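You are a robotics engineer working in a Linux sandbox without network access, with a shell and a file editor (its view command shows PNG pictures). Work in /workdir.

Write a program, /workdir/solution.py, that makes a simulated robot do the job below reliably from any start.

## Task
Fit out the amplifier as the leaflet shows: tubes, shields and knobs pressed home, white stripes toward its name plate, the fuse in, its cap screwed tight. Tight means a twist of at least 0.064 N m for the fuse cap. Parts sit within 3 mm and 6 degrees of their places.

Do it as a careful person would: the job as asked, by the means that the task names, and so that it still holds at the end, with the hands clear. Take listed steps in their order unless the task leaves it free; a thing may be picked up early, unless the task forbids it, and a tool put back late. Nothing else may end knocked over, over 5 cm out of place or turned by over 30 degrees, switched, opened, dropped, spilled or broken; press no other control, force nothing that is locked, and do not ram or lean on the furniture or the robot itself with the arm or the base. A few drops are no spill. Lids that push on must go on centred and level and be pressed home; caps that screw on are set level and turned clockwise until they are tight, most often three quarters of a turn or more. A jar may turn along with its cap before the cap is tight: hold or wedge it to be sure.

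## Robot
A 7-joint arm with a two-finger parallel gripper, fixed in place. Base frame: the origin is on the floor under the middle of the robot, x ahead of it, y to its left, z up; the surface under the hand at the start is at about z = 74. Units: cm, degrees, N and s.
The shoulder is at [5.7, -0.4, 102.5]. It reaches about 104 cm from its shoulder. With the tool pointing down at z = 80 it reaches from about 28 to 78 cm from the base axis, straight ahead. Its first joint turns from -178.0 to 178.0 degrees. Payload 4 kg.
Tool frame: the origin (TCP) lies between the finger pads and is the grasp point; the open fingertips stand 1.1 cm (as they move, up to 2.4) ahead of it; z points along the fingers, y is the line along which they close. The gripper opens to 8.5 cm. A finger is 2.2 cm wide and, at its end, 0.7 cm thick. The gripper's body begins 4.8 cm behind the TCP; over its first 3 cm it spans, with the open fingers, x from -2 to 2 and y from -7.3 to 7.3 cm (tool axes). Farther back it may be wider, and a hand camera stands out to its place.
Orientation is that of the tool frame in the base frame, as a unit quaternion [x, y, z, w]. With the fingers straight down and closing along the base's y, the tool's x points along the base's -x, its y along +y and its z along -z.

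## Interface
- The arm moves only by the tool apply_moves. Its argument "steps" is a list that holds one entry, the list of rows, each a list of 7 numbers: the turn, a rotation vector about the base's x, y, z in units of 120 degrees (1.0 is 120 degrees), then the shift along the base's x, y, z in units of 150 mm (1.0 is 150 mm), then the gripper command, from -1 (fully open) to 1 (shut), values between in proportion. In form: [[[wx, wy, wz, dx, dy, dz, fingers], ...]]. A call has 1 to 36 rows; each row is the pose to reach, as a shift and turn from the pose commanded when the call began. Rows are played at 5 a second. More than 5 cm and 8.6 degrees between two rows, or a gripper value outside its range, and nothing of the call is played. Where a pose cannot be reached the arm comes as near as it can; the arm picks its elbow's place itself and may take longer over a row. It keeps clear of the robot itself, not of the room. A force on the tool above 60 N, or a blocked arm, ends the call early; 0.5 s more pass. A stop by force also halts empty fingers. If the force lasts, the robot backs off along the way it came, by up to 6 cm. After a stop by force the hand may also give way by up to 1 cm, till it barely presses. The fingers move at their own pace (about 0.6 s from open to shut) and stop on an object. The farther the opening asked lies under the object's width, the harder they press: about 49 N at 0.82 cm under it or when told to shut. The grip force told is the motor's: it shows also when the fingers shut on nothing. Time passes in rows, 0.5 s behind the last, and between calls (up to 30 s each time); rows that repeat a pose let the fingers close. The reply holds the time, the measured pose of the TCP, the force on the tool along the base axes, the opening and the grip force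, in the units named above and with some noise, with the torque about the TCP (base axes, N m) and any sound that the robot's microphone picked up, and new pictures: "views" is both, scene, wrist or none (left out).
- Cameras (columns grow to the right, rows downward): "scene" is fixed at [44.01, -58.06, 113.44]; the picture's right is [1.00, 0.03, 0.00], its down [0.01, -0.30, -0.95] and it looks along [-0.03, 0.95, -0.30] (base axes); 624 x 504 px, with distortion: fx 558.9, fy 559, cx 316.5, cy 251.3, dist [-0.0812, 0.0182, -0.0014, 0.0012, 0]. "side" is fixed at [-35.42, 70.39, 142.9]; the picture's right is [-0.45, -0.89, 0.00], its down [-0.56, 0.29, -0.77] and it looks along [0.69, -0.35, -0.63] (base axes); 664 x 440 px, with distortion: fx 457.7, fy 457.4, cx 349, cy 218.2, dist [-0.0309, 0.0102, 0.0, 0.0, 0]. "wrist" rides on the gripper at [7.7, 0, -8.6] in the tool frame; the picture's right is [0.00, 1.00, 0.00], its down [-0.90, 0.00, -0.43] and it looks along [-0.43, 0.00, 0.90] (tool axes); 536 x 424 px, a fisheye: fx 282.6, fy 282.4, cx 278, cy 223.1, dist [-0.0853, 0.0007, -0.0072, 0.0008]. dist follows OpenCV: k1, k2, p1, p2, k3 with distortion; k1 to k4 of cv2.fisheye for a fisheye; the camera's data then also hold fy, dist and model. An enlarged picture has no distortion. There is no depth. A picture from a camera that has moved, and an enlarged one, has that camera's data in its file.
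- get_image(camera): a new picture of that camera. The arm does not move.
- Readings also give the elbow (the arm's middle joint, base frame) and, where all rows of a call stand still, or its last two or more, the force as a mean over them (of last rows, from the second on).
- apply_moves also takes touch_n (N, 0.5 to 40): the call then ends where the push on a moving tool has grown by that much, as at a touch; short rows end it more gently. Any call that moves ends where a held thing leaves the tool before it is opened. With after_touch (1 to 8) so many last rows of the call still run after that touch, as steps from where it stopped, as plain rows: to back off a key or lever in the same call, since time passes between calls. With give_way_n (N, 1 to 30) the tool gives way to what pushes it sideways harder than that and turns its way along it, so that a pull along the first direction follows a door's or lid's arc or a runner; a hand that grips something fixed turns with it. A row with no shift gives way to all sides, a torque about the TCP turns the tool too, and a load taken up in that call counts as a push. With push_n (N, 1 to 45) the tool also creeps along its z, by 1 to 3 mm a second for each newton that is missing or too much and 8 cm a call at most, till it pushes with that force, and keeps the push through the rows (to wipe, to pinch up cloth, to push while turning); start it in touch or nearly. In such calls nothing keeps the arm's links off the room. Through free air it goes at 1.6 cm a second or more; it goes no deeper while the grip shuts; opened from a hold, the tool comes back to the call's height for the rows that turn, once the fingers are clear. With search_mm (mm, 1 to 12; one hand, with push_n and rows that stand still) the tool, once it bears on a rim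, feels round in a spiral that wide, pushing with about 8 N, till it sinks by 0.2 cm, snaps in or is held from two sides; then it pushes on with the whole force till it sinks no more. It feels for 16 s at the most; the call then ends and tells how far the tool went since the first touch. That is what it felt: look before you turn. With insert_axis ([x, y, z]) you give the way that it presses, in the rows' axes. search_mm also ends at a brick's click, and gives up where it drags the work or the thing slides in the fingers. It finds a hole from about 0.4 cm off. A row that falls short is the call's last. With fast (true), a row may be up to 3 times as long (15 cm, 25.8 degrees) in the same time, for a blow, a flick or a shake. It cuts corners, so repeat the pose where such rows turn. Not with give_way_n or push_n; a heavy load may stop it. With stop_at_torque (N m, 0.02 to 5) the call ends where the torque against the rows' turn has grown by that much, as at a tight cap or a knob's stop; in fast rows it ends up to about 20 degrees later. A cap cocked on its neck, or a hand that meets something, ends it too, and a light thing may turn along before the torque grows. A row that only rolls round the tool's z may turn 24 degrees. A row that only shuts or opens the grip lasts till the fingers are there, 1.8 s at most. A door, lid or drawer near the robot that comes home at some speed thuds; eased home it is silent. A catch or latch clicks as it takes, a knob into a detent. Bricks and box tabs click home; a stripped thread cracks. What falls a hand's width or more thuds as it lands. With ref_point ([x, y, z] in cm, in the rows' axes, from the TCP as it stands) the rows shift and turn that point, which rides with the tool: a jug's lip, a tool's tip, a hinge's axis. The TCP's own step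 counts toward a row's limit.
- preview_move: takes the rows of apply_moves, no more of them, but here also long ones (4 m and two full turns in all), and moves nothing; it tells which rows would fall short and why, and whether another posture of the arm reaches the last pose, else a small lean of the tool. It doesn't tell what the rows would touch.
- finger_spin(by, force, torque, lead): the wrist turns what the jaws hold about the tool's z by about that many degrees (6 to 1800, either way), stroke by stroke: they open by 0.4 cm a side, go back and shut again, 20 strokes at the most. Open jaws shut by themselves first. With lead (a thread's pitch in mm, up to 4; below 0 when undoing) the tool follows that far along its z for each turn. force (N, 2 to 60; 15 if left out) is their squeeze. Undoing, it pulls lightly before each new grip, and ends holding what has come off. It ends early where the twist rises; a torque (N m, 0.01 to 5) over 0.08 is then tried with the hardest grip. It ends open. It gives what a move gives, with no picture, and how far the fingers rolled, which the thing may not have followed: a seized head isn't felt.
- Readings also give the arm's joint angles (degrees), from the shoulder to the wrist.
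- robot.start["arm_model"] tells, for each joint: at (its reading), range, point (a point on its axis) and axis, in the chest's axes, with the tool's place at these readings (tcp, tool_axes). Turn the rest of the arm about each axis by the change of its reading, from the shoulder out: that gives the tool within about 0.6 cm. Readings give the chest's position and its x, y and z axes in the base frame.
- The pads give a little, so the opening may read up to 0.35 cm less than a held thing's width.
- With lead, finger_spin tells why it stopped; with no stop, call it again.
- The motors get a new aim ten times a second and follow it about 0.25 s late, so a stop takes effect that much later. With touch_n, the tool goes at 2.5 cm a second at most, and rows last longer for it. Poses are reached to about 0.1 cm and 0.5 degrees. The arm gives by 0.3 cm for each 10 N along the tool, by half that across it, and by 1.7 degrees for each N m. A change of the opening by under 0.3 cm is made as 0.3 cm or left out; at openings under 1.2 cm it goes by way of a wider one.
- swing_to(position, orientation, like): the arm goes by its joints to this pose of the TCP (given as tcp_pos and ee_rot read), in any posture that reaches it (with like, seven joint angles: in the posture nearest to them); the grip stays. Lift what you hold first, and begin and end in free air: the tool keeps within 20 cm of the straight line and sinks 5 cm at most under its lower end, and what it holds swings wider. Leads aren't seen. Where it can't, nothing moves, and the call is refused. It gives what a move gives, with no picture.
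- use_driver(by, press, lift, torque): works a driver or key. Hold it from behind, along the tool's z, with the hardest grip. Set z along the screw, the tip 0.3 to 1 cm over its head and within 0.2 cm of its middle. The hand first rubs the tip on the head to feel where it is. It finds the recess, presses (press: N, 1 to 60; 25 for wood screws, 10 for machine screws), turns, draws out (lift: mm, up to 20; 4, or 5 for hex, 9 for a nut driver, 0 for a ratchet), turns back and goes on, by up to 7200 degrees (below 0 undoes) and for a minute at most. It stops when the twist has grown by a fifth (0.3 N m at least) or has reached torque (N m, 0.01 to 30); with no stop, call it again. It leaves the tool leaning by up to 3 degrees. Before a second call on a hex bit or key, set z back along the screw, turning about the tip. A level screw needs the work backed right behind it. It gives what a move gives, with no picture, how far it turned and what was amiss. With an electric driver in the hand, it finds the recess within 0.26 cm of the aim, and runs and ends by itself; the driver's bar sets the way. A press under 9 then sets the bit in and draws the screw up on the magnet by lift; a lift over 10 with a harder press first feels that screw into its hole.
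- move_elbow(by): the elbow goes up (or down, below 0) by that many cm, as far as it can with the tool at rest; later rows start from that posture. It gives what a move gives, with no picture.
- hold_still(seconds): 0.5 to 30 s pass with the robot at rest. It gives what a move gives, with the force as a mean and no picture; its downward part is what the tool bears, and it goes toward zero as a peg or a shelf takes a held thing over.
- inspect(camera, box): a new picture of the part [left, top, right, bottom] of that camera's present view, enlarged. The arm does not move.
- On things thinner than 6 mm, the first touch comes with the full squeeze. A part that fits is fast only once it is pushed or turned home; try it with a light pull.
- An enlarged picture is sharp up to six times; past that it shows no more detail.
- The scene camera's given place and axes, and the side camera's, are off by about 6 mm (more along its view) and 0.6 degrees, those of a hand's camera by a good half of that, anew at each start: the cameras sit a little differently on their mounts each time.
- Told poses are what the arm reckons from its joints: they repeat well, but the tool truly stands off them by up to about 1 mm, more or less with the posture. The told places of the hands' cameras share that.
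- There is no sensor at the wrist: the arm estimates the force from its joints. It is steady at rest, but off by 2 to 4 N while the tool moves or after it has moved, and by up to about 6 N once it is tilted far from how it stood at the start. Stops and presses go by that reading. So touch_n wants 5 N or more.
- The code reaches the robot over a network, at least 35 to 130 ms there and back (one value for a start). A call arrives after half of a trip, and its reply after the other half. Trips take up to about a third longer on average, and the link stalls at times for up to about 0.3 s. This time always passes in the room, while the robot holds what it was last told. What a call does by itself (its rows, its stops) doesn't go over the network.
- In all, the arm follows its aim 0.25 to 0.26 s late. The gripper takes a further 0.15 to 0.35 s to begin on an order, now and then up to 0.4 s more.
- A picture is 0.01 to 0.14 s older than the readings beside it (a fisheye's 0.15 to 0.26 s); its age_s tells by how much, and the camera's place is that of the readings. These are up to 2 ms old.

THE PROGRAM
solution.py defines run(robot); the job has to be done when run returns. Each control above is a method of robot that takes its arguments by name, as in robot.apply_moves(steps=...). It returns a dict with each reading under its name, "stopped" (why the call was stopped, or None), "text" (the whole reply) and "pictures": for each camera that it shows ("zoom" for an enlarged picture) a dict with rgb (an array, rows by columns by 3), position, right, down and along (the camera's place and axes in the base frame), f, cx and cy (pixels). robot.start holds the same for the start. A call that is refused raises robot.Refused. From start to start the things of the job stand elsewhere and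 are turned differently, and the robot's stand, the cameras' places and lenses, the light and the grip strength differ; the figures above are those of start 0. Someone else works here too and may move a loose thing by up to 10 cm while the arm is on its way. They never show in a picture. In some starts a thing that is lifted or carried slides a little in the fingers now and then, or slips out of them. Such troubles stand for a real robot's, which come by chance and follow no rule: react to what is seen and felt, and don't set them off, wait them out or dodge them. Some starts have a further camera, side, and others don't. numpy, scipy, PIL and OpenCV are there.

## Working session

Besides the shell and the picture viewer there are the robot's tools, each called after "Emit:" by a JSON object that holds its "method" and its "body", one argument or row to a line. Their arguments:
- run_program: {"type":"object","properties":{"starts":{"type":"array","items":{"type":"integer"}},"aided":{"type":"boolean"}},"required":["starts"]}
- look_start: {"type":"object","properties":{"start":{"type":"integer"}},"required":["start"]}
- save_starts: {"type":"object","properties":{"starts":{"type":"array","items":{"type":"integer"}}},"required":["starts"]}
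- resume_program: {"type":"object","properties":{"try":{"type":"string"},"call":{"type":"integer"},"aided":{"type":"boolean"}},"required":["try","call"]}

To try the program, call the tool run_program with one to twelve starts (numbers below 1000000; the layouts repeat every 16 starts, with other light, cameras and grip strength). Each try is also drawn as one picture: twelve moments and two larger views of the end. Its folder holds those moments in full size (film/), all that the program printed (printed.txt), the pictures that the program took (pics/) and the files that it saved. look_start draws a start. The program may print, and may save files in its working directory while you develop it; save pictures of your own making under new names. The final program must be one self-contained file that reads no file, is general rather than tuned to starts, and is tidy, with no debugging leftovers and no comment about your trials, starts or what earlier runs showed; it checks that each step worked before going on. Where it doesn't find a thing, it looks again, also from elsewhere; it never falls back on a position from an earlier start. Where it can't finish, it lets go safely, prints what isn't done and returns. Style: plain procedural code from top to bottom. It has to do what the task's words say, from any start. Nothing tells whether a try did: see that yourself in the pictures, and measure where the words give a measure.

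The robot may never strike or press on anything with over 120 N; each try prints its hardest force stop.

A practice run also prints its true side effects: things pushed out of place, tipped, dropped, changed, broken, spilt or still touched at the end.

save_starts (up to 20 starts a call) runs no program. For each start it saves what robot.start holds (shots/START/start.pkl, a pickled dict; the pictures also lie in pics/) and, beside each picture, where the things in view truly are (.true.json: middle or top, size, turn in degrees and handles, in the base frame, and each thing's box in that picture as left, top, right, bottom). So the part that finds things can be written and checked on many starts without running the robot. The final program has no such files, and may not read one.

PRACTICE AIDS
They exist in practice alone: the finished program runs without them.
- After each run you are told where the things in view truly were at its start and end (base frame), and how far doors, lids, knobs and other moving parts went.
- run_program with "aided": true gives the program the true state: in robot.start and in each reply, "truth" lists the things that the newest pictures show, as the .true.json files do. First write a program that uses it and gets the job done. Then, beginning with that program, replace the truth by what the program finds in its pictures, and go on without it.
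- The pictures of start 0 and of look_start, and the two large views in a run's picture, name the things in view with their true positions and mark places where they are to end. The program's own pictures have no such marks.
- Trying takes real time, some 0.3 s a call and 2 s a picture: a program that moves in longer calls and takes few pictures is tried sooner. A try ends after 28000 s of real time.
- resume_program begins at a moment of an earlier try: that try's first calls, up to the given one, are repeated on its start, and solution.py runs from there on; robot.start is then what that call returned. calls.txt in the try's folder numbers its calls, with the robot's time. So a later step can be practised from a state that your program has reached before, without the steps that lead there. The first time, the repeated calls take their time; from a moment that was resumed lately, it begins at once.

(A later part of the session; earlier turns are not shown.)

Emit:
{"method": "run_program", "body": {
  "starts": [275,287,273,274,276,278,279,280,283,284,285,286]
}}

```text
start 275: the program ran to its end; ended at 1522 s after 821 calls; force stops 0; side effects: none; picture: runs/046_start275/film.png
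truly, at the start (base frame, cm): glass fuse middle [47.0, 15.2, 76.8], turned -45.0 degrees; rectifier tube middle [4.5, 75.1, 75.6], turned -114.0 degrees; black power tube middle [6.5, 48.5, 76.8], turned -120.0 degrees; black power tube middle [13.1, 70.4, 80.6], turned -45.0 degrees; small glass tube middle [7.4, 54.8, 78.7], turned -45.0 degrees; tube shield middle [26.0, 28.6, 76.6], turned 29.0 degrees; small glass tube middle [12.7, 60.1, 78.7], turned -45.0 degrees; tube shield middle [44.4, 10.4, 76.6], turned 136.0 degrees; small glass tube middle [18.0, 65.4, 78.7], turned -45.0 degrees; tube shield middle [54.5, 34.7, 76.6], turned 40.0 degrees; control knob middle [37.5, 15.6, 76.1], turned -65.0 degrees; control knob middle [60.0, 37.6, 74.9], turned -120.0 degrees; fuse cap middle [30.5, 23.2, 76.3], turned -37.0 degrees; amplifier chassis middle [30.1, 42.8, 81.2], turned -45.0 degrees; amplifier board middle [30.1, 42.8, 75.3], turned -45.0 degrees; amplifier leaflet middle [46.4, 66.6, 87.3], turned -52.0 degrees
truly, at the end (base frame, cm): rectifier tube middle [30.3, 50.4, 84.5], turned -46.0 degrees; black power tube middle [37.6, 43.0, 85.4], turned -45.0 degrees; black power tube middle [34.0, 46.7, 85.4], turned -45.0 degrees; small glass tube middle [28.8, 41.5, 83.2], turned 0.0 degrees; tube shield middle [24.9, 45.4, 83.4], turned 120.0 degrees; small glass tube middle [24.9, 45.4, 83.2], turned -135.0 degrees; tube shield middle [32.7, 37.6, 83.4], turned 105.0 degrees; small glass tube middle [32.7, 37.6, 83.2], turned 0.0 degrees; tube shield middle [28.8, 41.5, 83.4], turned 165.0 degrees; control knob middle [29.9, 32.7, 81.4], turned -46.0 degrees; control knob middle [34.5, 28.2, 81.4], turned -45.0 degrees; fuse cap middle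 [17.7, 48.1, 82.3], turned 151.0 degrees; amplifier chassis middle [30.1, 42.8, 81.2], turned -45.0 degrees; amplifier board middle [30.1, 42.8, 75.3], turned -45.0 degrees
The amplifier is fitted out.

start 287: the program ran to its end; ended at 1596 s after 854 calls; force stops 0; side effects: none; picture: runs/046_start287/film.png
truly, at the start (base frame, cm): glass fuse middle [47.0, 15.2, 76.8], turned -45.0 degrees; rectifier tube middle [7.1, 77.6, 75.6], turned 111.0 degrees; black power tube middle [-5.6, 57.1, 76.5], turned 158.0 degrees; black power tube middle [13.1, 70.4, 80.6], turned -45.0 degrees; small glass tube middle [7.4, 54.8, 78.7], turned -45.0 degrees; tube shield middle [32.9, 21.0, 76.6], turned 101.0 degrees; small glass tube middle [12.7, 60.1, 78.7], turned -45.0 degrees; tube shield middle [36.9, 14.7, 76.4], turned -87.0 degrees; small glass tube middle [18.0, 65.4, 78.7], turned -45.0 degrees; tube shield middle [54.4, 32.9, 76.6], turned -143.0 degrees; control knob middle [42.8, 19.0, 76.1], turned -61.0 degrees; control knob middle [62.6, 36.0, 74.9], turned -121.0 degrees; fuse cap middle [48.8, 7.9, 75.5], turned -35.0 degrees; amplifier chassis middle [30.0, 42.8, 81.2], turned -45.0 degrees
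truly, at the end (base frame, cm): rectifier tube middle [30.3, 50.4, 84.5], turned -45.0 degrees; black power tube middle [37.6, 43.0, 85.4], turned -45.0 degrees; black power tube middle [33.9, 46.7, 85.4], turned -45.0 degrees; small glass tube middle [28.8, 41.6, 83.2], turned 0.0 degrees; tube shield middle [24.9, 45.4, 83.4], turned 93.0 degrees; small glass tube middle [24.9, 45.4, 83.2], turned -135.0 degrees; tube shield middle [28.8, 41.6, 83.4], turned 165.0 degrees; small glass tube middle [32.7, 37.7, 83.2], turned 0.0 degrees; tube shield middle [32.7, 37.7, 83.4], turned 134.0 degrees; control knob middle [29.9, 32.8, 81.4], turned -45.0 degrees; control knob middle [34.5, 28.2, 81.4], turned -45.0 degrees; fuse cap middle [17.7, 48.1, 82.3], turned -176.0 degrees; amplifier chassis middle [30.1, 42.8, 81.2], turned -45.0 degrees; amplifier board middle [30.1, 42.8, 75.3], turned -45.0 degrees
The amplifier is fitted out.

start 273: the program ran to its end; ended at 1479 s after 801 calls; force stops 0; side effects: none; picture: runs/046_start273/film.png
truly, at the start (base frame, cm): glass fuse middle [47.0, 15.2, 76.8], turned -45.0 degrees; rectifier tube middle [0.6, 77.2, 75.6], turned -42.0 degrees; black power tube middle [2.5, 59.8, 80.6], turned -45.0 degrees; black power tube middle [13.1, 70.4, 80.6], turned -45.0 degrees; small glass tube middle [7.4, 54.8, 78.7], turned -45.0 degrees; tube shield middle [43.3, 23.0, 76.6], turned -180.0 degrees; small glass tube middle [12.7, 60.1, 78.7], turned -45.0 degrees; tube shield middle [51.3, 25.1, 76.6], turned 104.0 degrees; small glass tube middle [18.0, 65.4, 78.7], turned -45.0 degrees; tube shield middle [50.8, 44.5, 75.4], turned 140.0 degrees; control knob middle [42.6, 14.7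, 76.1], turned 41.0 degrees; control knob middle [57.3, 31.1, 76.1], turned 139.0 degrees; fuse cap middle [46.7, 6.7, 75.7], turned -43.0 degrees; amplifier chassis middle [30.0, 42.8, 81.2], turned -45.0 degrees; amplifier board middle [30.0, 42.8, 75.3], turned -45.0 degrees
truly, at the end (base frame, cm): rectifier tube middle [30.2, 50.4, 84.5], turned -45.0 degrees; black power tube middle [37.6, 43.0, 85.4], turned -45.0 degrees; black power tube middle [33.9, 46.7, 85.4], turned -45.0 degrees; small glass tube middle [28.8, 41.5, 83.2], turned 0.0 degrees; tube shield middle [24.9, 45.4, 83.4], turned 60.0 degrees; small glass tube middle [24.9, 45.4, 83.2], turned -135.0 degrees; tube shield middle [32.7, 37.6, 83.4], turned 74.0 degrees; small glass tube middle [32.7, 37.6, 83.2], turned 0.0 degrees; tube shield middle [28.8, 41.5, 83.4], turned 101.0 degrees; control knob middle [29.9, 32.8, 81.4], turned -46.0 degrees; control knob middle [34.5, 28.2, 81.4], turned -45.0 degrees; fuse cap middle [17.7, 48.1, 82.3], turned 113.0 degrees; amplifier chassis middle [30.0, 42.8, 81.2], turned -45.0 degrees; amplifier board middle [30.0, 42.8, 75.3], turned -45.0 degrees; amplifier leaflet middle [54.6, 60.8, 87.3], turned -45.0 degrees
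The amplifier is fitted out.

start 274: the program ran to its end; ended at 1432 s after 754 calls; force stops 0; side effects: none; picture: runs/046_start274/film.png
truly, at the start (base frame, cm): glass fuse middle [47.0, 15.2, 76.8], turned -45.0 degrees; rectifier tube middle [2.5, 74.9, 75.6], turned -61.0 degrees; black power tube middle [-11.8, 66.3, 75.6], turned -30.0 degrees; black power tube middle [13.1, 70.4, 80.6], turned -45.0 degrees; small glass tube middle [7.4, 54.8, 78.7], turned -45.0 degrees; tube shield middle [42.0, 10.9, 76.6], turned 163.0 degrees; small glass tube middle [12.7, 60.1, 78.7], turned -45.0 degrees; tube shield middle [47.4, 25.5, 78.4], turned -45.0 degrees; small glass tube middle [18.0, 65.4, 78.7], turned -45.0 degrees; tube shield middle [53.2, 33.6, 76.6], turned -110.0 degrees; control knob middle [37.5, 16.1, 76.1], turned -93.0 degrees; control knob middle [56.3, 23.3, 76.1], turned -51.0 degrees; fuse cap middle [43.3, 21.2, 76.3], turned -135.0 degrees; amplifier chassis middle [30.1, 42.8, 81.2], turned -45.0 degrees; amplifier board middle [30.1, 42.8, 75.3], turned -45.0 degrees
truly, at the end (base frame, cm): rectifier tube middle [30.3, 50.4, 84.5], turned -45.0 degrees; black power tube middle [37.6, 43.0, 85.4], turned -43.0 degrees; black power tube middle [34.0, 46.7, 85.4], turned -46.0 degrees; small glass tube middle [28.8, 41.5, 83.2], turned 0.0 degrees; tube shield middle [28.8, 41.5, 83.4], turned 77.0 degrees; small glass tube middle [24.9, 45.4, 83.2], turned -135.0 degrees; tube shield middle [24.9, 45.4, 83.4], turned 45.0 degrees; small glass tube middle [32.7, 37.6, 83.2], turned 0.0 degrees; tube shield middle [32.7, 37.6, 83.4], turned -169.0 degrees; control knob middle [29.9, 32.8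, 81.4], turned -45.0 degrees; control knob middle [34.5, 28.2, 81.4], turned -45.0 degrees; fuse cap middle [17.7, 48.1, 82.3], turned 65.0 degrees; amplifier chassis middle [30.1, 42.8, 81.2], turned -45.0 degrees; amplifier board middle [30.1, 42.8, 75.3], turned -45.0 degrees
The amplifier is fitted out.

start 276: the program ran to its end; ended at 1547 s after 814 calls; force stops 0; side effects: none; picture: runs/046_start276/film.png
truly, at the start (base frame, cm): glass fuse middle [47.0, 15.2, 76.8], turned -45.0 degrees; rectifier tube middle [4.4, 76.5, 75.6], turned 121.0 degrees; black power tube middle [-9.5, 69.2, 75.6], turned 138.0 degrees; black power tube middle [13.1, 70.4, 80.6], turned -45.0 degrees; small glass tube middle [7.4, 54.8, 78.7], turned -45.0 degrees; tube shield middle [45.7, 22.7, 76.6], turned -44.0 degrees; small glass tube middle [12.7, 60.1, 78.7], turned -45.0 degrees; tube shield middle [36.8, 16.6, 76.6], turned 14.0 degrees; small glass tube middle [18.0, 65.4, 78.7], turned -45.0 degrees; tube shield middle [42.4, 58.0, 75.4], turned -108.0 degrees; control knob middle [28.8, 20.9, 75.1], turned 112.0 degrees; control knob middle [47.4, 47.5, 74.9], turned -157.0 degrees; fuse cap middle [53.4, 23.1, 76.3], turned 9.0 degrees
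truly, at the end (base frame, cm): rectifier tube middle [30.3, 50.4, 84.5], turned -44.0 degrees; black power tube middle [37.6, 43.0, 85.4], turned -45.0 degrees; black power tube middle [33.9, 46.7, 85.4], turned -46.0 degrees; small glass tube middle [28.8, 41.6, 83.2], turned 0.0 degrees; tube shield middle [32.7, 37.7, 83.4], turned -169.0 degrees; small glass tube middle [24.9, 45.4, 83.2], turned -135.0 degrees; tube shield middle [24.9, 45.4, 83.4], turned 74.0 degrees; small glass tube middle [32.7, 37.7, 83.2], turned 0.0 degrees; tube shield middle [28.8, 41.6, 83.4], turned -107.0 degrees; control knob middle [34.5, 28.2, 81.4], turned -46.0 degrees; control knob middle [29.9, 32.8, 81.4], turned -45.0 degrees; fuse cap middle [17.7, 48.1, 82.3], turned -175.0 degrees; amplifier chassis middle [30.1, 42.8, 81.2], turned -45.0 degrees; amplifier board middle [30.1, 42.8, 75.3], turned -45.0 degrees
The amplifier is fitted out.

start 278: the program ran to its end; ended at 1540 s after 806 calls; force stops 0; side effects: none; picture: runs/046_start278/film.png
truly, at the start (base frame, cm): glass fuse middle [34.0, -32.5, 76.8], turned -90.0 degrees; rectifier tube middle [46.2, 44.6, 75.6], turned -93.0 degrees; black power tube middle [27.8, 19.4, 76.8], turned 88.0 degrees; black power tube middle [49.0, 30.5, 80.6], turned -90.0 degrees; small glass tube middle [34.0, 23.5, 78.7], turned -90.0 degrees; tube shield middle [30.8, -21.5, 76.6], turned 141.0 degrees; small glass tube middle [41.5, 23.5, 78.7], turned -90.0 degrees; tube shield middle [27.8, -34.2, 76.6], turned 132.0 degrees; small glass tube middle [49.0, 23.5, 78.7], turned -90.0 degrees; tube shield middle [58.4, -28.8, 75.4], turned -33.0 degrees; control knob middle [45.0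, -36.6, 76.1], turned 127.0 degrees; control knob middle [57.0, -20.5, 74.9], turned -96.0 degrees; fuse cap middle [44.3, -21.0, 76.3], turned 15.0 degrees; amplifier chassis middle [41.5, -1.0, 81.2], turned -90.0 degrees; amplifier board middle [41.5, -1.0, 75.3], turned -90.0 degrees; amplifier leaflet middle [72.6, 2.2, 87.3], turned -84.0 degrees
truly, at the end (base frame, cm): rectifier tube middle [47.0, 4.2, 84.5], turned -91.0 degrees; black power tube middle [47.0, -6.2, 85.4], turned -91.0 degrees; black power tube middle [47.0, -1.0, 85.4], turned -91.0 degrees; small glass tube middle [39.7, 4.5, 83.2], turned -180.0 degrees; tube shield middle [39.7, -1.0, 83.4], turned -79.0 degrees; small glass tube middle [39.7, -1.0, 83.2], turned 135.0 degrees; tube shield middle [39.7, 4.5, 83.4], turned 147.0 degrees; small glass tube middle [39.7, -6.5, 83.2], turned 135.0 degrees; tube shield middle [39.7, -6.5, 83.4], turned -109.0 degrees; control knob middle [34.3, -14.5, 81.4], turned -90.0 degrees; control knob middle [34.3, -8.0, 81.4], turned -90.0 degrees; fuse cap middle [36.5, 11.5, 82.3], turned 77.0 degrees; amplifier chassis middle [41.5, -1.0, 81.2], turned -90.0 degrees; amplifier board middle [41.5, -1.0, 75.3], turned -90.0 degrees
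Setback: the shield slipped out of the fingers.
Setback: the knob's stripe does not face the name plate.
The amplifier is fitted out.

start 279: the program ran to its end; ended at 1475 s after 788 calls; force stops 0; side effects: none; picture: runs/046_start279/film.png
truly, at the start (base frame, cm): glass fuse middle [4.6, -57.6, 76.8], turned -135.0 degrees; rectifier tube middle [65.9, -19.4, 75.6], turned -159.0 degrees; black power tube middle [57.9, 4.3, 75.6], turned -123.0 degrees; black power tube middle [59.8, -23.7, 80.6], turned -135.0 degrees; small glass tube middle [44.2, -18.0, 78.7], turned -135.0 degrees; tube shield middle [13.6, -39.7, 76.6], turned -24.0 degrees; small glass tube middle [49.5, -23.3, 78.7], turned -135.0 degrees; tube shield middle [14.4, -54.4, 76.6], turned 102.0 degrees; small glass tube middle [54.8, -28.6, 78.7], turned -135.0 degrees; tube shield middle [33.4, -59.1, 76.6], turned 27.0 degrees; control knob middle [1.4, -53.2, 76.1], turned 38.0 degrees; control knob middle [22.4, -76.3, 74.9], turned -114.0 degrees; fuse cap middle [2.0, -46.1, 75.5], turned 139.0 degrees; amplifier chassis middle [32.2, -40.7, 81.2], turned -135.0 degrees; amplifier board middle [32.2, -40.7, 75.3], turned -135.0 degrees
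truly, at the end (base frame, cm): rectifier tube middle [39.8, -40.9, 84.5], turned -134.0 degrees; black power tube middle [32.4, -48.3, 85.4], turned -135.0 degrees; black power tube middle [36.1, -44.6, 85.4], turned -135.0 degrees; small glass tube middle [34.8, -35.5, 83.2], turned 135.0 degrees; tube shield middle [34.8, -35.5, 83.4], turned -62.0 degrees; small glass tube middle [30.9, -39.4, 83.2], turned 90.0 degrees; tube shield middle [30.9, -39.4, 83.4], turned -105.0 degrees; small glass tube middle [27.0, -43.3, 83.2], turned 90.0 degrees; tube shield middle [27.0, -43.3, 83.4], turned -135.0 degrees; control knob middle [22.2, -40.6, 81.4], turned -135.0 degrees; control knob middle [17.6, -45.2, 81.4], turned -135.0 degrees; fuse cap middle [37.5, -28.3, 82.3], turned -88.0 degrees; amplifier chassis middle [32.2, -40.7, 81.2], turned -135.0 degrees; amplifier board middle [32.2, -40.7, 75.3], turned -135.0 degrees
Setback: the shield is not where it was.
The amplifier is fitted out.

start 280: the program ran to its end; ended at 2676 s after 1582 calls; force stops 0; side effects: none; picture: runs/046_start280/film.png
truly, at the start (base frame, cm): glass fuse middle [47.0, 15.2, 76.8], turned -45.0 degrees; rectifier tube middle [5.4, 74.4, 75.6], turned 14.0 degrees; black power tube middle [-0.4, 53.8, 76.8], turned 37.0 degrees; black power tube middle [13.1, 70.4, 80.6], turned -45.0 degrees; small glass tube middle [7.4, 54.8, 78.7], turned -45.0 degrees; tube shield middle [33.9, 19.8, 76.6], turned -29.0 degrees; small glass tube middle [12.7, 60.1, 78.7], turned -45.0 degrees; tube shield middle [38.6, 17.7, 76.6], turned -137.0 degrees; small glass tube middle [18.0, 65.4, 78.7], turned -45.0 degrees; tube shield middle [41.0, 59.9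, 75.4], turned 107.0 degrees; control knob middle [47.3, 10.4, 76.1], turned 60.0 degrees; control knob middle [58.2, 31.6, 76.1], turned -19.0 degrees; fuse cap middle [39.6, 8.1, 75.1], turned -140.0 degrees; amplifier board middle [30.1, 42.8, 75.3], turned -45.0 degrees; amplifier chassis middle [30.1, 42.8, 81.2], turned -45.0 degrees
truly, at the end (base frame, cm): glass fuse middle [17.4, 48.2, 81.8], turned -35.0 degrees; rectifier tube middle [29.9, 50.4, 84.5], turned -45.0 degrees; black power tube middle [37.2, 43.1, 85.4], turned -46.0 degrees; black power tube middle [33.6, 46.8, 85.4], turned -45.0 degrees; small glass tube middle [28.4, 41.6, 83.2], turned 0.0 degrees; tube shield middle [28.4, 41.6, 83.4], turned -165.0 degrees; small glass tube middle [24.5, 45.5, 83.2], turned -135.0 degrees; tube shield middle [24.5, 45.5, 83.4], turned 120.0 degrees; small glass tube middle [32.3, 37.7, 83.2], turned 0.0 degrees; tube shield middle [32.3, 37.7, 83.4], turned 165.0 degrees; control knob middle [47.2, 10.4, 76.1], turned 59.0 degrees; control knob middle [58.4, 31.2, 76.1], turned -19.0 degrees; fuse cap middle [17.3, 48.2, 82.3], turned -2.0 degrees; amplifier chassis middle [29.7, 42.9, 81.2], turned -45.0 degrees; amplifier board middle [30.1, 42.7, 75.3], turned -45.0 degrees
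Setback: the rectifier slipped out of the fingers.
Setback: the arm stopped on its way (stopped in row 6: the arm was blocked (arm near the robot's body); the commanded pose is now the measured one).
Setback: the arm stopped on its way (the arm was blocked (arm near the robot's body); the commanded pose is now the measured one).
Setback: the fuse cap does not sit in its place.
Setback: the fuse cap slipped out of the fingers.
Setback: the fuse cap slipped out of the fingers.
Setback: the fuse cap slipped out of the fingers.
Setback: the fuse cap slipped out of the fingers.
Setback: the arm stopped on its way (stopped in row 2: the arm was blocked; the commanded pose is now the measured one).
Setback: the fuse cap slipped out of the fingers.
Setback: the fuse cap slipped out of the fingers.
Setback: the fuse cap is not where it was.
Setback: the fuse cap is not where it was.
Setback: the fuse cap is not where it was.
Setback: the fuse cap is not where it was.
Setback: the fuse cap is not where it was.
Setback: the fuse cap is not where it was.
Stopped: no fuse cap could be found and fitted. Not fitted: fuse cap, knob, knob.

start 283: the program ran to its end; ended at 1444 s after 767 calls; force stops 0; side effects: none; picture: runs/046_start283/film.png
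truly, at the start (base frame, cm): rectifier tube middle [46.7, 43.8, 75.6], turned -74.0 degrees; black power tube middle [33.0, 30.8, 76.8], turned 0.0 degrees; black power tube middle [54.0, 35.5, 80.6], turned -90.0 degrees; small glass tube middle [39.0, 28.5, 78.7], turned -90.0 degrees; tube shield middle [32.7, -12.7, 76.6], turned 146.0 degrees; small glass tube middle [46.5, 28.5, 78.7], turned -90.0 degrees; tube shield middle [48.0, -22.1, 76.6], turned -62.0 degrees; small glass tube middle [54.0, 28.5, 78.7], turned -90.0 degrees; tube shield middle [55.7, -17.0, 76.6], turned 153.0 degrees; control knob middle [38.0, -31.4, 76.1], turned -100.0 degrees; control knob middle [65.5, -20.5, 74.9], turned -73.0 degrees; fuse cap middle [48.9, -31.7, 76.3], turned -81.0 degrees; amplifier chassis middle [46.5, 4.0, 81.2], turned -90.0 degrees
truly, at the end (base frame, cm): rectifier tube middle [52.0, 9.2, 84.5], turned -90.0 degrees; black power tube middle [52.0, -1.2, 85.4], turned -90.0 degrees; black power tube middle [52.0, 4.0, 85.4], turned -91.0 degrees; small glass tube middle [44.7, 4.0, 83.2], turned -45.0 degrees; tube shield middle [44.7, 9.5, 83.4], turned 136.0 degrees; small glass tube middle [44.7, 9.5, 83.2], turned -180.0 degrees; tube shield middle [44.7, -1.5, 83.4], turned -164.0 degrees; small glass tube middle [44.7, -1.5, 83.2], turned 135.0 degrees; tube shield middle [44.7, 4.0, 83.4], turned 33.0 degrees; control knob middle [39.3, -9.5, 81.4], turned -90.0 degrees; control knob middle [39.3, -3.0, 81.4], turned -90.0 degrees; fuse cap middle [41.5, 16.5, 82.3], turned 135.0 degrees; amplifier chassis middle [46.5, 4.0, 81.2], turned -90.0 degrees; amplifier board middle [46.5, 4.0, 75.3], turned -90.0 degrees; amplifier leaflet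 middle [75.2, 6.9, 87.3], turned -82.0 degrees
Setback: the shield does not show under the hand.
Setback: the shield is not where it was.
The amplifier is fitted out.

start 284: the program ran to its end; ended at 1545 s after 815 calls; force stops 0; side effects: none; picture: runs/046_start284/film.png
truly, at the start (base frame, cm): glass fuse middle [39.0, -22.5, 76.8], turned -90.0 degrees; rectifier tube middle [49.6, 48.4, 75.6], turned 60.0 degrees; black power tube middle [33.1, 36.9, 76.8], turned 11.0 degrees; black power tube middle [54.0, 40.5, 80.6], turned -90.0 degrees; small glass tube middle [39.0, 33.5, 78.7], turned -90.0 degrees; tube shield middle [33.4, -16.7, 76.6], turned 177.0 degrees; small glass tube middle [46.5, 33.5, 78.7], turned -90.0 degrees; tube shield middle [44.4, -23.4, 76.6], turned -19.0 degrees; small glass tube middle [54.0, 33.5, 78.7], turned -90.0 degrees; tube shield middle [64.1, -16.4, 75.4], turned 2.0 degrees; control knob middle [41.0, -16.6, 76.1], turned 175.0 degrees; control knob middle [62.6, 5.4, 74.9], turned -101.0 degrees; fuse cap middle [33.5, -25.6, 76.3], turned -29.0 degrees; orange t-shirt middle [65.6, -43.5, 77.6], its own corners (two of the hem, then the upper outer ends) [[66.0, -51.4, 74.5], [65.2, -44.2, 74.5], [75.4, -38.6, 74.5], [57.9, -49.0, 74.5]], the middle of its top edge [67.9, -35.1, 74.9], 20% lying open; shirt basket middle [66.5, -43.8, 78.5], turned 0.0 degrees; amplifier chassis middle [46.5, 9.0, 81.2], turned -90.0 degrees
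truly, at the end (base frame, cm): rectifier tube middle [52.0, 14.2, 84.5], turned -90.0 degrees; black power tube middle [52.0, 3.8, 85.4], turned -90.0 degrees; black power tube middle [52.0, 9.0, 85.4], turned -90.0 degrees; small glass tube middle [44.7, 9.0, 83.2], turned -45.0 degrees; tube shield middle [44.7, 14.5, 83.4], turned -30.0 degrees; small glass tube middle [44.7, 14.5, 83.2], turned -180.0 degrees; tube shield middle [44.7, 9.0, 83.4], turned 56.0 degrees; small glass tube middle [44.7, 3.5, 83.2], turned -45.0 degrees; tube shield middle [44.7, 3.5, 83.4], turned 135.0 degrees; control knob middle [39.3, -4.5, 81.4], turned -90.0 degrees; control knob middle [39.3, 2.0, 81.4], turned -90.0 degrees; fuse cap middle [41.5, 21.5, 82.3], turned 152.0 degrees; amplifier chassis middle [46.5, 9.0, 81.2], turned -90.0 degrees; amplifier board middle [46.5, 9.0, 75.3], turned -90.0 degrees; amplifier leaflet middle [79.5, 15.5, 87.3], turned -91.0 degrees
Setback: the shield does not show under the hand.
The amplifier is fitted out.

start 285: the program ran to its end; ended at 1656 s after 861 calls; force stops 0; side effects: none; picture: runs/046_start285/film.png
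truly, at the start (base frame, cm): rectifier tube middle [18.6, 71.5, 75.6], turned 141.0 degrees; black power tube middle [10.3, 50.6, 76.8], turned -134.0 degrees; black power tube middle [23.7, 66.8, 80.6], turned -45.0 degrees; small glass tube middle [18.0, 51.3, 78.7], turned -45.0 degrees; tube shield middle [38.4, 22.8, 76.6], turned 83.0 degrees; small glass tube middle [23.3, 56.6, 78.7], turned -45.0 degrees; tube shield middle [31.3, 30.5, 76.6], turned 45.0 degrees; small glass tube middle [28.6, 61.9, 78.7], turned -45.0 degrees; tube shield middle [61.5, 45.1, 75.4], turned -134.0 degrees; control knob middle [49.1, 18.3, 76.1], turned 69.0 degrees; control knob middle [54.0, 47.8, 75.5], turned 44.0 degrees; fuse cap middle [67.4, -2.4, 75.2], turned 136.0 degrees; amplifier chassis middle [40.6, 39.3, 81.2], turned -45.0 degrees; amplifier board middle [40.6, 39.3, 75.3], turned -45.0 degrees
truly, at the end (base frame, cm): rectifier tube middle [40.9, 46.9, 84.5], turned -48.0 degrees; black power tube middle [48.2, 39.5, 85.4], turned -45.0 degrees; black power tube middle [44.6, 43.2, 85.4], turned -46.0 degrees; small glass tube middle [39.4, 38.0, 83.2], turned -180.0 degrees; tube shield middle [39.4, 38.0, 83.4], turned 15.0 degrees; small glass tube middle [35.5, 41.9, 83.2], turned -135.0 degrees; tube shield middle [35.5, 41.9, 83.4], turned -134.0 degrees; small glass tube middle [43.3, 34.1, 83.2], turned -180.0 degrees; tube shield middle [43.3, 34.1, 83.4], turned -169.0 degrees; control knob middle [40.5, 29.3, 81.4], turned -45.0 degrees; control knob middle [45.1, 24.7, 81.4], turned -46.0 degrees; fuse cap middle [28.3, 44.6, 82.3], turned -52.0 degrees; amplifier chassis middle [40.7, 39.3, 81.2], turned -45.0 degrees; amplifier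 board middle [40.7, 39.3, 75.3], turned -45.0 degrees
The amplifier is fitted out.

start 286: the program ran to its end; ended at 1512 s after 795 calls; force stops 0; side effects: none; picture: runs/046_start286/film.png
truly, at the start (base frame, cm): glass fuse middle [54.1, 15.2, 76.8], turned -45.0 degrees; rectifier tube middle [11.6, 80.5, 75.6], turned 157.0 degrees; black power tube middle [-4.8, 65.9, 75.6], turned -28.0 degrees; black power tube middle [20.2, 70.4, 80.6], turned -45.0 degrees; small glass tube middle [14.5, 54.8, 78.7], turned -45.0 degrees; tube shield middle [52.9, 10.3, 76.6], turned 25.0 degrees; small glass tube middle [19.8, 60.1, 78.7], turned -45.0 degrees; tube shield middle [56.7, 25.7, 76.6], turned 57.0 degrees; small glass tube middle [25.1, 65.4, 78.7], turned -45.0 degrees; tube shield middle [65.3, 33.2, 76.6], turned 22.0 degrees; control knob middle [36.3, 24.7, 76.1], turned -142.0 degrees; control knob middle [59.2, 40.2, 76.1], turned -30.0 degrees; fuse cap middle [48.0, 25.1, 76.3], turned -84.0 degrees; amplifier chassis middle [37.1, 42.8, 81.2], turned -45.0 degrees; amplifier board middle [37.1, 42.8, 75.3], turned -45.0 degrees
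truly, at the end (base frame, cm): rectifier tube middle [37.4, 50.4, 84.5], turned -44.0 degrees; black power tube middle [44.7, 43.0, 85.4], turned -45.0 degrees; black power tube middle [41.0, 46.7, 85.4], turned -45.0 degrees; small glass tube middle [35.9, 41.5, 83.2], turned 0.0 degrees; tube shield middle [35.9, 41.5, 83.4], turned -164.0 degrees; small glass tube middle [32.0, 45.4, 83.2], turned -135.0 degrees; tube shield middle [32.0, 45.4, 83.4], turned 75.0 degrees; small glass tube middle [39.8, 37.7, 83.2], turned -180.0 degrees; tube shield middle [39.8, 37.7, 83.4], turned -12.0 degrees; control knob middle [37.0, 32.8, 81.4], turned -46.0 degrees; control knob middle [41.6, 28.2, 81.4], turned -45.0 degrees; fuse cap middle [24.8, 48.1, 82.3], turned 161.0 degrees; amplifier chassis middle [37.1, 42.8, 81.2], turned -45.0 degrees; amplifier board middle [37.1, 42.8, 75.3], turned -45.0 degrees
Setback: the shield is not where it was.
The amplifier is fitted out.
```

```bash
cd /workdir; cat dev/pics.py; ls runs/046_start280/pics | wc -l; awk '$2>200 && $2<900 {printf "%s:%s:%s ", $1,int($2),substr($4,1,2)}' runs/046_start280/calls.txt | cut -c1-6000
```

```text
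"""python3 dev/pics.py RUN t0 t1 [cols size]: enlarged pictures of a run between two times -> tmp/a.png"""
import sys, glob, cv2, numpy as np
run='/workdir/runs/'+sys.argv[1]; t0,t1=map(float,sys.argv[2:4]); cols,size=map(int,sys.argv[4:6]) if len(sys.argv)>4 else (4,380)
times=[float(l.split()[1]) for l in open(run+'/calls.txt') if l.split()[3]=='inspect']
fs=sorted(glob.glob(f'{run}/pics/*zoom.png'), key=lambda f: int(f.split('/')[-1].split('_')[0]))
ims=[]
for f,t in zip(fs,times):
    if t0<=t<=t1:
        im=cv2.resize(cv2.imread(f),(size,size)); cv2.putText(im,str(t),(3,18),0,0.6,(0,255,0),2); ims.append(im)
ims+=[np.zeros_like(ims[0])]*(-len(ims)%cols)
cv2.imwrite('/workdir/tmp/a.png',np.vstack([np.hstack(ims[i:i+cols]) for i in range(0,len(ims),cols)]))
758
119:201:ap 120:202:ho 121:202:in 122:206:sw 123:207:ho 124:207:in 125:213:ap 126:217:sw 127:218:ap 128:219:ho 129:219:in 130:225:sw 131:227:ho 132:227:in 133:234:ap 134:235:ap 135:236:ap 136:237:ap 137:238:ho 138:238:in 139:240:ap 140:242:ho 141:243:ap 142:245:ho 143:246:ap 144:247:ho 145:247:in 146:249:ap 147:254:sw 148:255:ap 149:257:ho 150:257:in 151:258:ap 152:260:ap 153:262:ap 154:263:ap 155:265:ap 156:267:ap 157:268:ho 158:268:in 159:271:sw 160:273:ho 161:273:in 162:278:ap 163:284:sw 164:285:ap 165:286:ho 166:286:in 167:288:ap 168:289:ho 169:291:ap 170:292:ho 171:294:ap 172:295:ho 173:295:in 174:297:ap 175:298:ap 176:300:ap 177:303:sw 178:304:ho 179:304:in 180:306:ap 181:307:ho 182:307:in 183:309:ap 184:310:ho 185:311:in 186:317:sw 187:318:ho 188:318:in 189:321:sw 190:323:ho 191:323:in 192:331:ap 193:335:sw 194:336:ap 195:337:ho 196:337:in 197:339:ap 198:340:ho 199:342:ap 200:343:ho 201:344:ap 202:345:ho 203:346:in 204:347:ap 205:357:sw 206:358:ap 207:359:ho 208:359:in 209:361:ap 210:363:ap 211:364:ap 212:365:ap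 213:367:ap 214:368:ap 215:371:sw 216:372:ho 217:372:in 218:376:sw 219:377:ho 220:377:in 221:382:ap 222:386:sw 223:387:ap 224:389:ho 225:389:in 226:391:ap 227:392:ho 228:394:ap 229:395:ho 230:396:ap 231:397:ho 232:398:in 233:399:ap 234:405:sw 235:410:sw 236:412:ap 237:413:ho 238:413:in 239:415:ap 240:419:ap 241:420:ap 242:421:ap 243:423:ap 244:425:ap 245:426:ho 246:426:in 247:429:ap 248:430:ho 249:430:in 250:434:ap 251:435:ap 252:443:sw 253:444:ap 254:445:ho 255:445:in 256:448:ap 257:449:ho 258:451:ap 259:452:ho 260:453:ap 261:454:ho 262:455:in 263:456:ap 264:461:sw 265:462:ap 266:463:ho 267:463:in 268:465:ap 269:469:ap 270:471:ap 271:472:ap 272:474:ap 273:475:ap 274:477:ap 275:479:ap 276:480:ap 277:483:sw 278:484:ap 279:485:ho 280:485:in 281:492:sw 282:494:ho 283:494:in 284:501:sw 285:502:ho 286:502:in 287:506:ap 288:520:sw 289:521:ap 290:522:ho 291:522:in 292:525:ap 293:526:ho 294:528:ap 295:529:ho 296:531:ap 297:532:ho 298:532:in 299:534:ap 300:537:sw 301:538:ap 302:539:ho 303:539:in 304:541:ap 305:545:ap 306:547:ap 307:549:ap 308:550:ap 309:552:ap 310:553:ap 311:555:ap 312:557:ap 313:558:ap 314:561:sw 315:562:ap 316:563:ho 317:563:in 318:565:sw 319:567:ap 320:568:ho 321:568:in 322:573:sw 323:574:ho 324:574:in 325:589:ap 326:591:sw 327:593:ap 328:594:ap 329:595:ho 330:595:in 331:597:ap 332:598:ho 333:600:ap 334:601:ho 335:603:ap 336:604:ho 337:604:in 338:606:ap 339:607:ap 340:609:ap 341:613:sw 342:615:ap 343:617:ho 344:617:in 345:618:ap 346:620:ap 347:622:ap 348:623:ap 349:624:ap 350:626:ap 351:628:ho 352:628:in 353:630:ap 354:631:ho 355:631:in 356:637:ap 357:644:sw 358:645:ap 359:646:ho 360:646:in 361:648:ap 362:649:ho 363:651:ap 364:652:ho 365:654:ap 366:655:ho 367:655:in 368:658:ap 369:664:sw 370:665:ap 371:666:ho 372:667:in 373:669:ap 374:673:ap 375:674:ap 376:675:ap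 377:677:ap 378:679:ap 379:683:sw 380:684:ap 381:685:ho 382:685:in 383:688:sw 384:690:ho 385:690:in 386:695:ap 387:702:sw 388:703:ap 389:704:ho 390:704:in 391:707:ap 392:709:ho 393:710:ap 394:711:ho 395:713:ap 396:714:ho 397:714:in 398:716:ap 399:724:sw 400:725:ap 401:726:ho 402:726:in 403:728:ap 404:732:ap 405:734:ap 406:736:ap 407:737:ap 408:738:ap 409:740:ap 410:741:ap 411:743:ap 412:745:ho 413:745:in 414:748:ap 415:752:sw 416:753:ap 417:754:ho 418:754:in 419:757:ap 420:758:ho 421:759:ap 422:761:ho 423:762:ap 424:763:ho 425:763:in 426:765:ap 427:769:sw 428:770:ap 429:772:ho 430:772:in 431:773:ap 432:777:ap 433:779:ap 434:781:ap 435:782:ap 436:783:ap 437:785:ap 438:787:ap 439:794:sw 440:795:ho 441:795:in 442:798:ap 443:802:sw 444:803:ap 445:804:ho 446:804:in 447:807:ap 448:808:ho 449:809:ap 450:810:ho 451:812:ap 452:813:ho 453:813:in 454:815:ap 455:819:sw 456:820:ap 457:821:ho 458:822:in 459:823:ap 460:826:ap 461:828:ap 462:830:ap 463:831:ap 464:833:ap 465:834:ap 466:836:ap 467:837:ap 468:838:ho 469:838:in 470:841:ap 471:845:sw 472:847:ap 473:848:ho 474:848:in 475:851:ap 476:852:ho 477:853:ap 478:854:ho 479:856:ap 480:857:ho 481:857:in 482:859:ap 483:863:sw 484:864:ap 485:865:ho 486:865:in 487:867:ap 488:870:ap 489:872:ap 490:874:ap 491:875:ap 492:877:ap 493:878:ap 494:880:ap 495:882:ap 496:883:ho 497:883:in 498:887:sw 499:888:ho 500:889:in 501:893:sw 502:894:ho 503:894:in 504:899:ap 
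```

View /workdir/runs/046_start280/film.png

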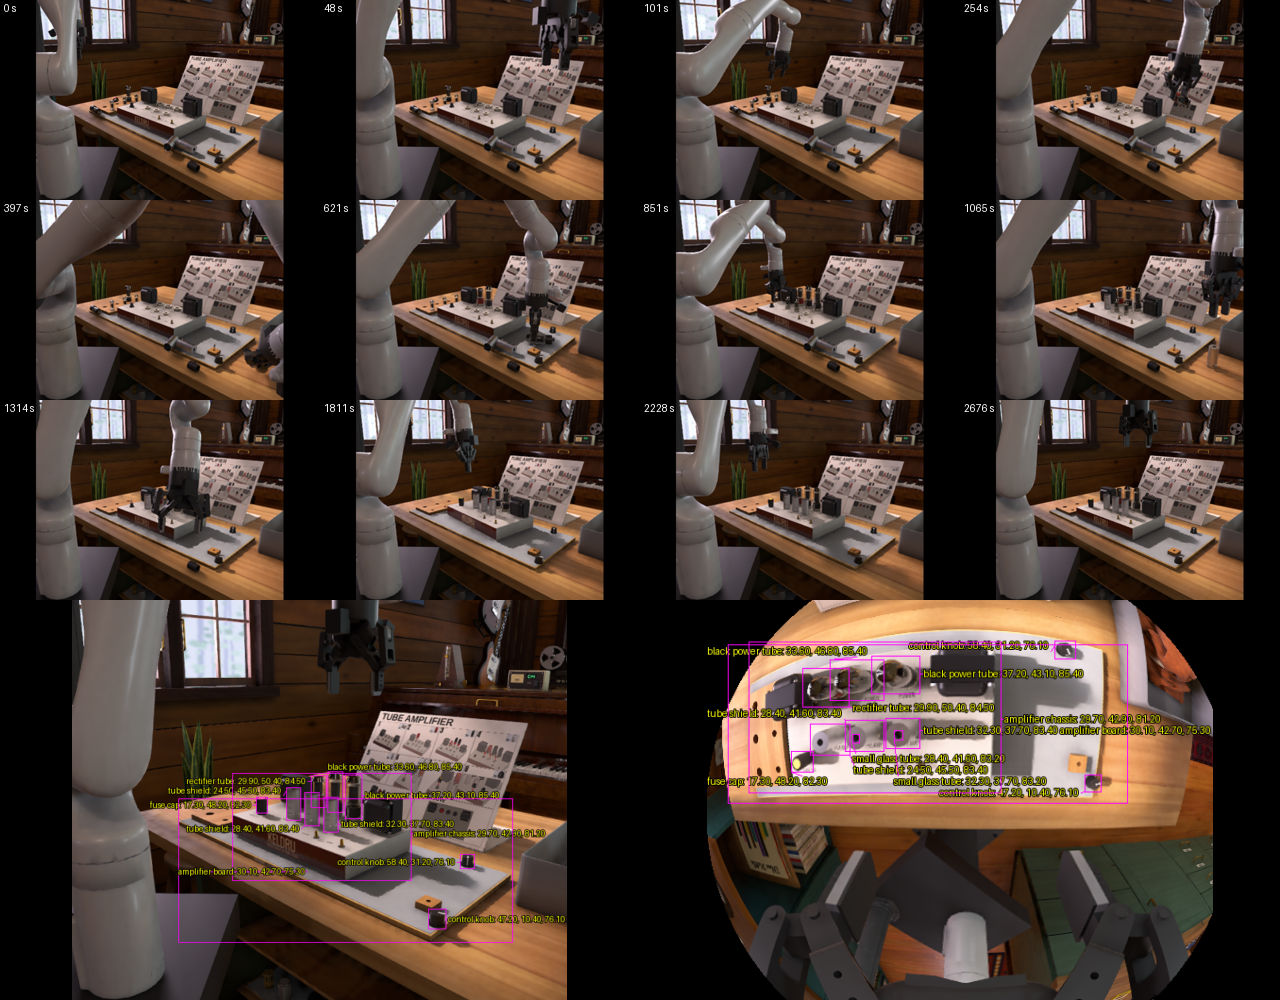

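```bash
cd /workdir && ls && cmp solution.py tmp/final_046.py && wc -l solution.py src/*.py
```

```text
__pycache__
build.sh
dev
final.sh
mont.py
pics
runs
shots
solution.py
src
start0
tmp
  2025 solution.py
    20 src/00_head.py
    87 src/10_geometry.py
    51 src/20_kinematics.py
   106 src/30_shapes.py
   143 src/35_world.py
   175 src/40_motion.py
   269 src/50_vision.py
   149 src/55_amplifier.py
   385 src/60_parts.py
    48 src/65_stripes.py
   201 src/70_planning.py
   235 src/80_handling.py
   148 src/85_fitting.py
    45 src/90_main.py
  4087 total
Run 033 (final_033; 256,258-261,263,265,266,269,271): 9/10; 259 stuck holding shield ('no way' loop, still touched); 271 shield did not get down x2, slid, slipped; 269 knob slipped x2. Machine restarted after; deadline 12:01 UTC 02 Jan
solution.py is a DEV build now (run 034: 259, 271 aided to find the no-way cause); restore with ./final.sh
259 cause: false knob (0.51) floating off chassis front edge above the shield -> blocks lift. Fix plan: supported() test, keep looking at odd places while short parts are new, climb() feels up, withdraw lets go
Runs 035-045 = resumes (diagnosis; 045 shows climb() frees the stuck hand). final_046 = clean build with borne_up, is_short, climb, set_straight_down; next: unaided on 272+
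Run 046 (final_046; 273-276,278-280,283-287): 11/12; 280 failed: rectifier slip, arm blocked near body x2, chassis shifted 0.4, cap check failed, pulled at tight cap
```

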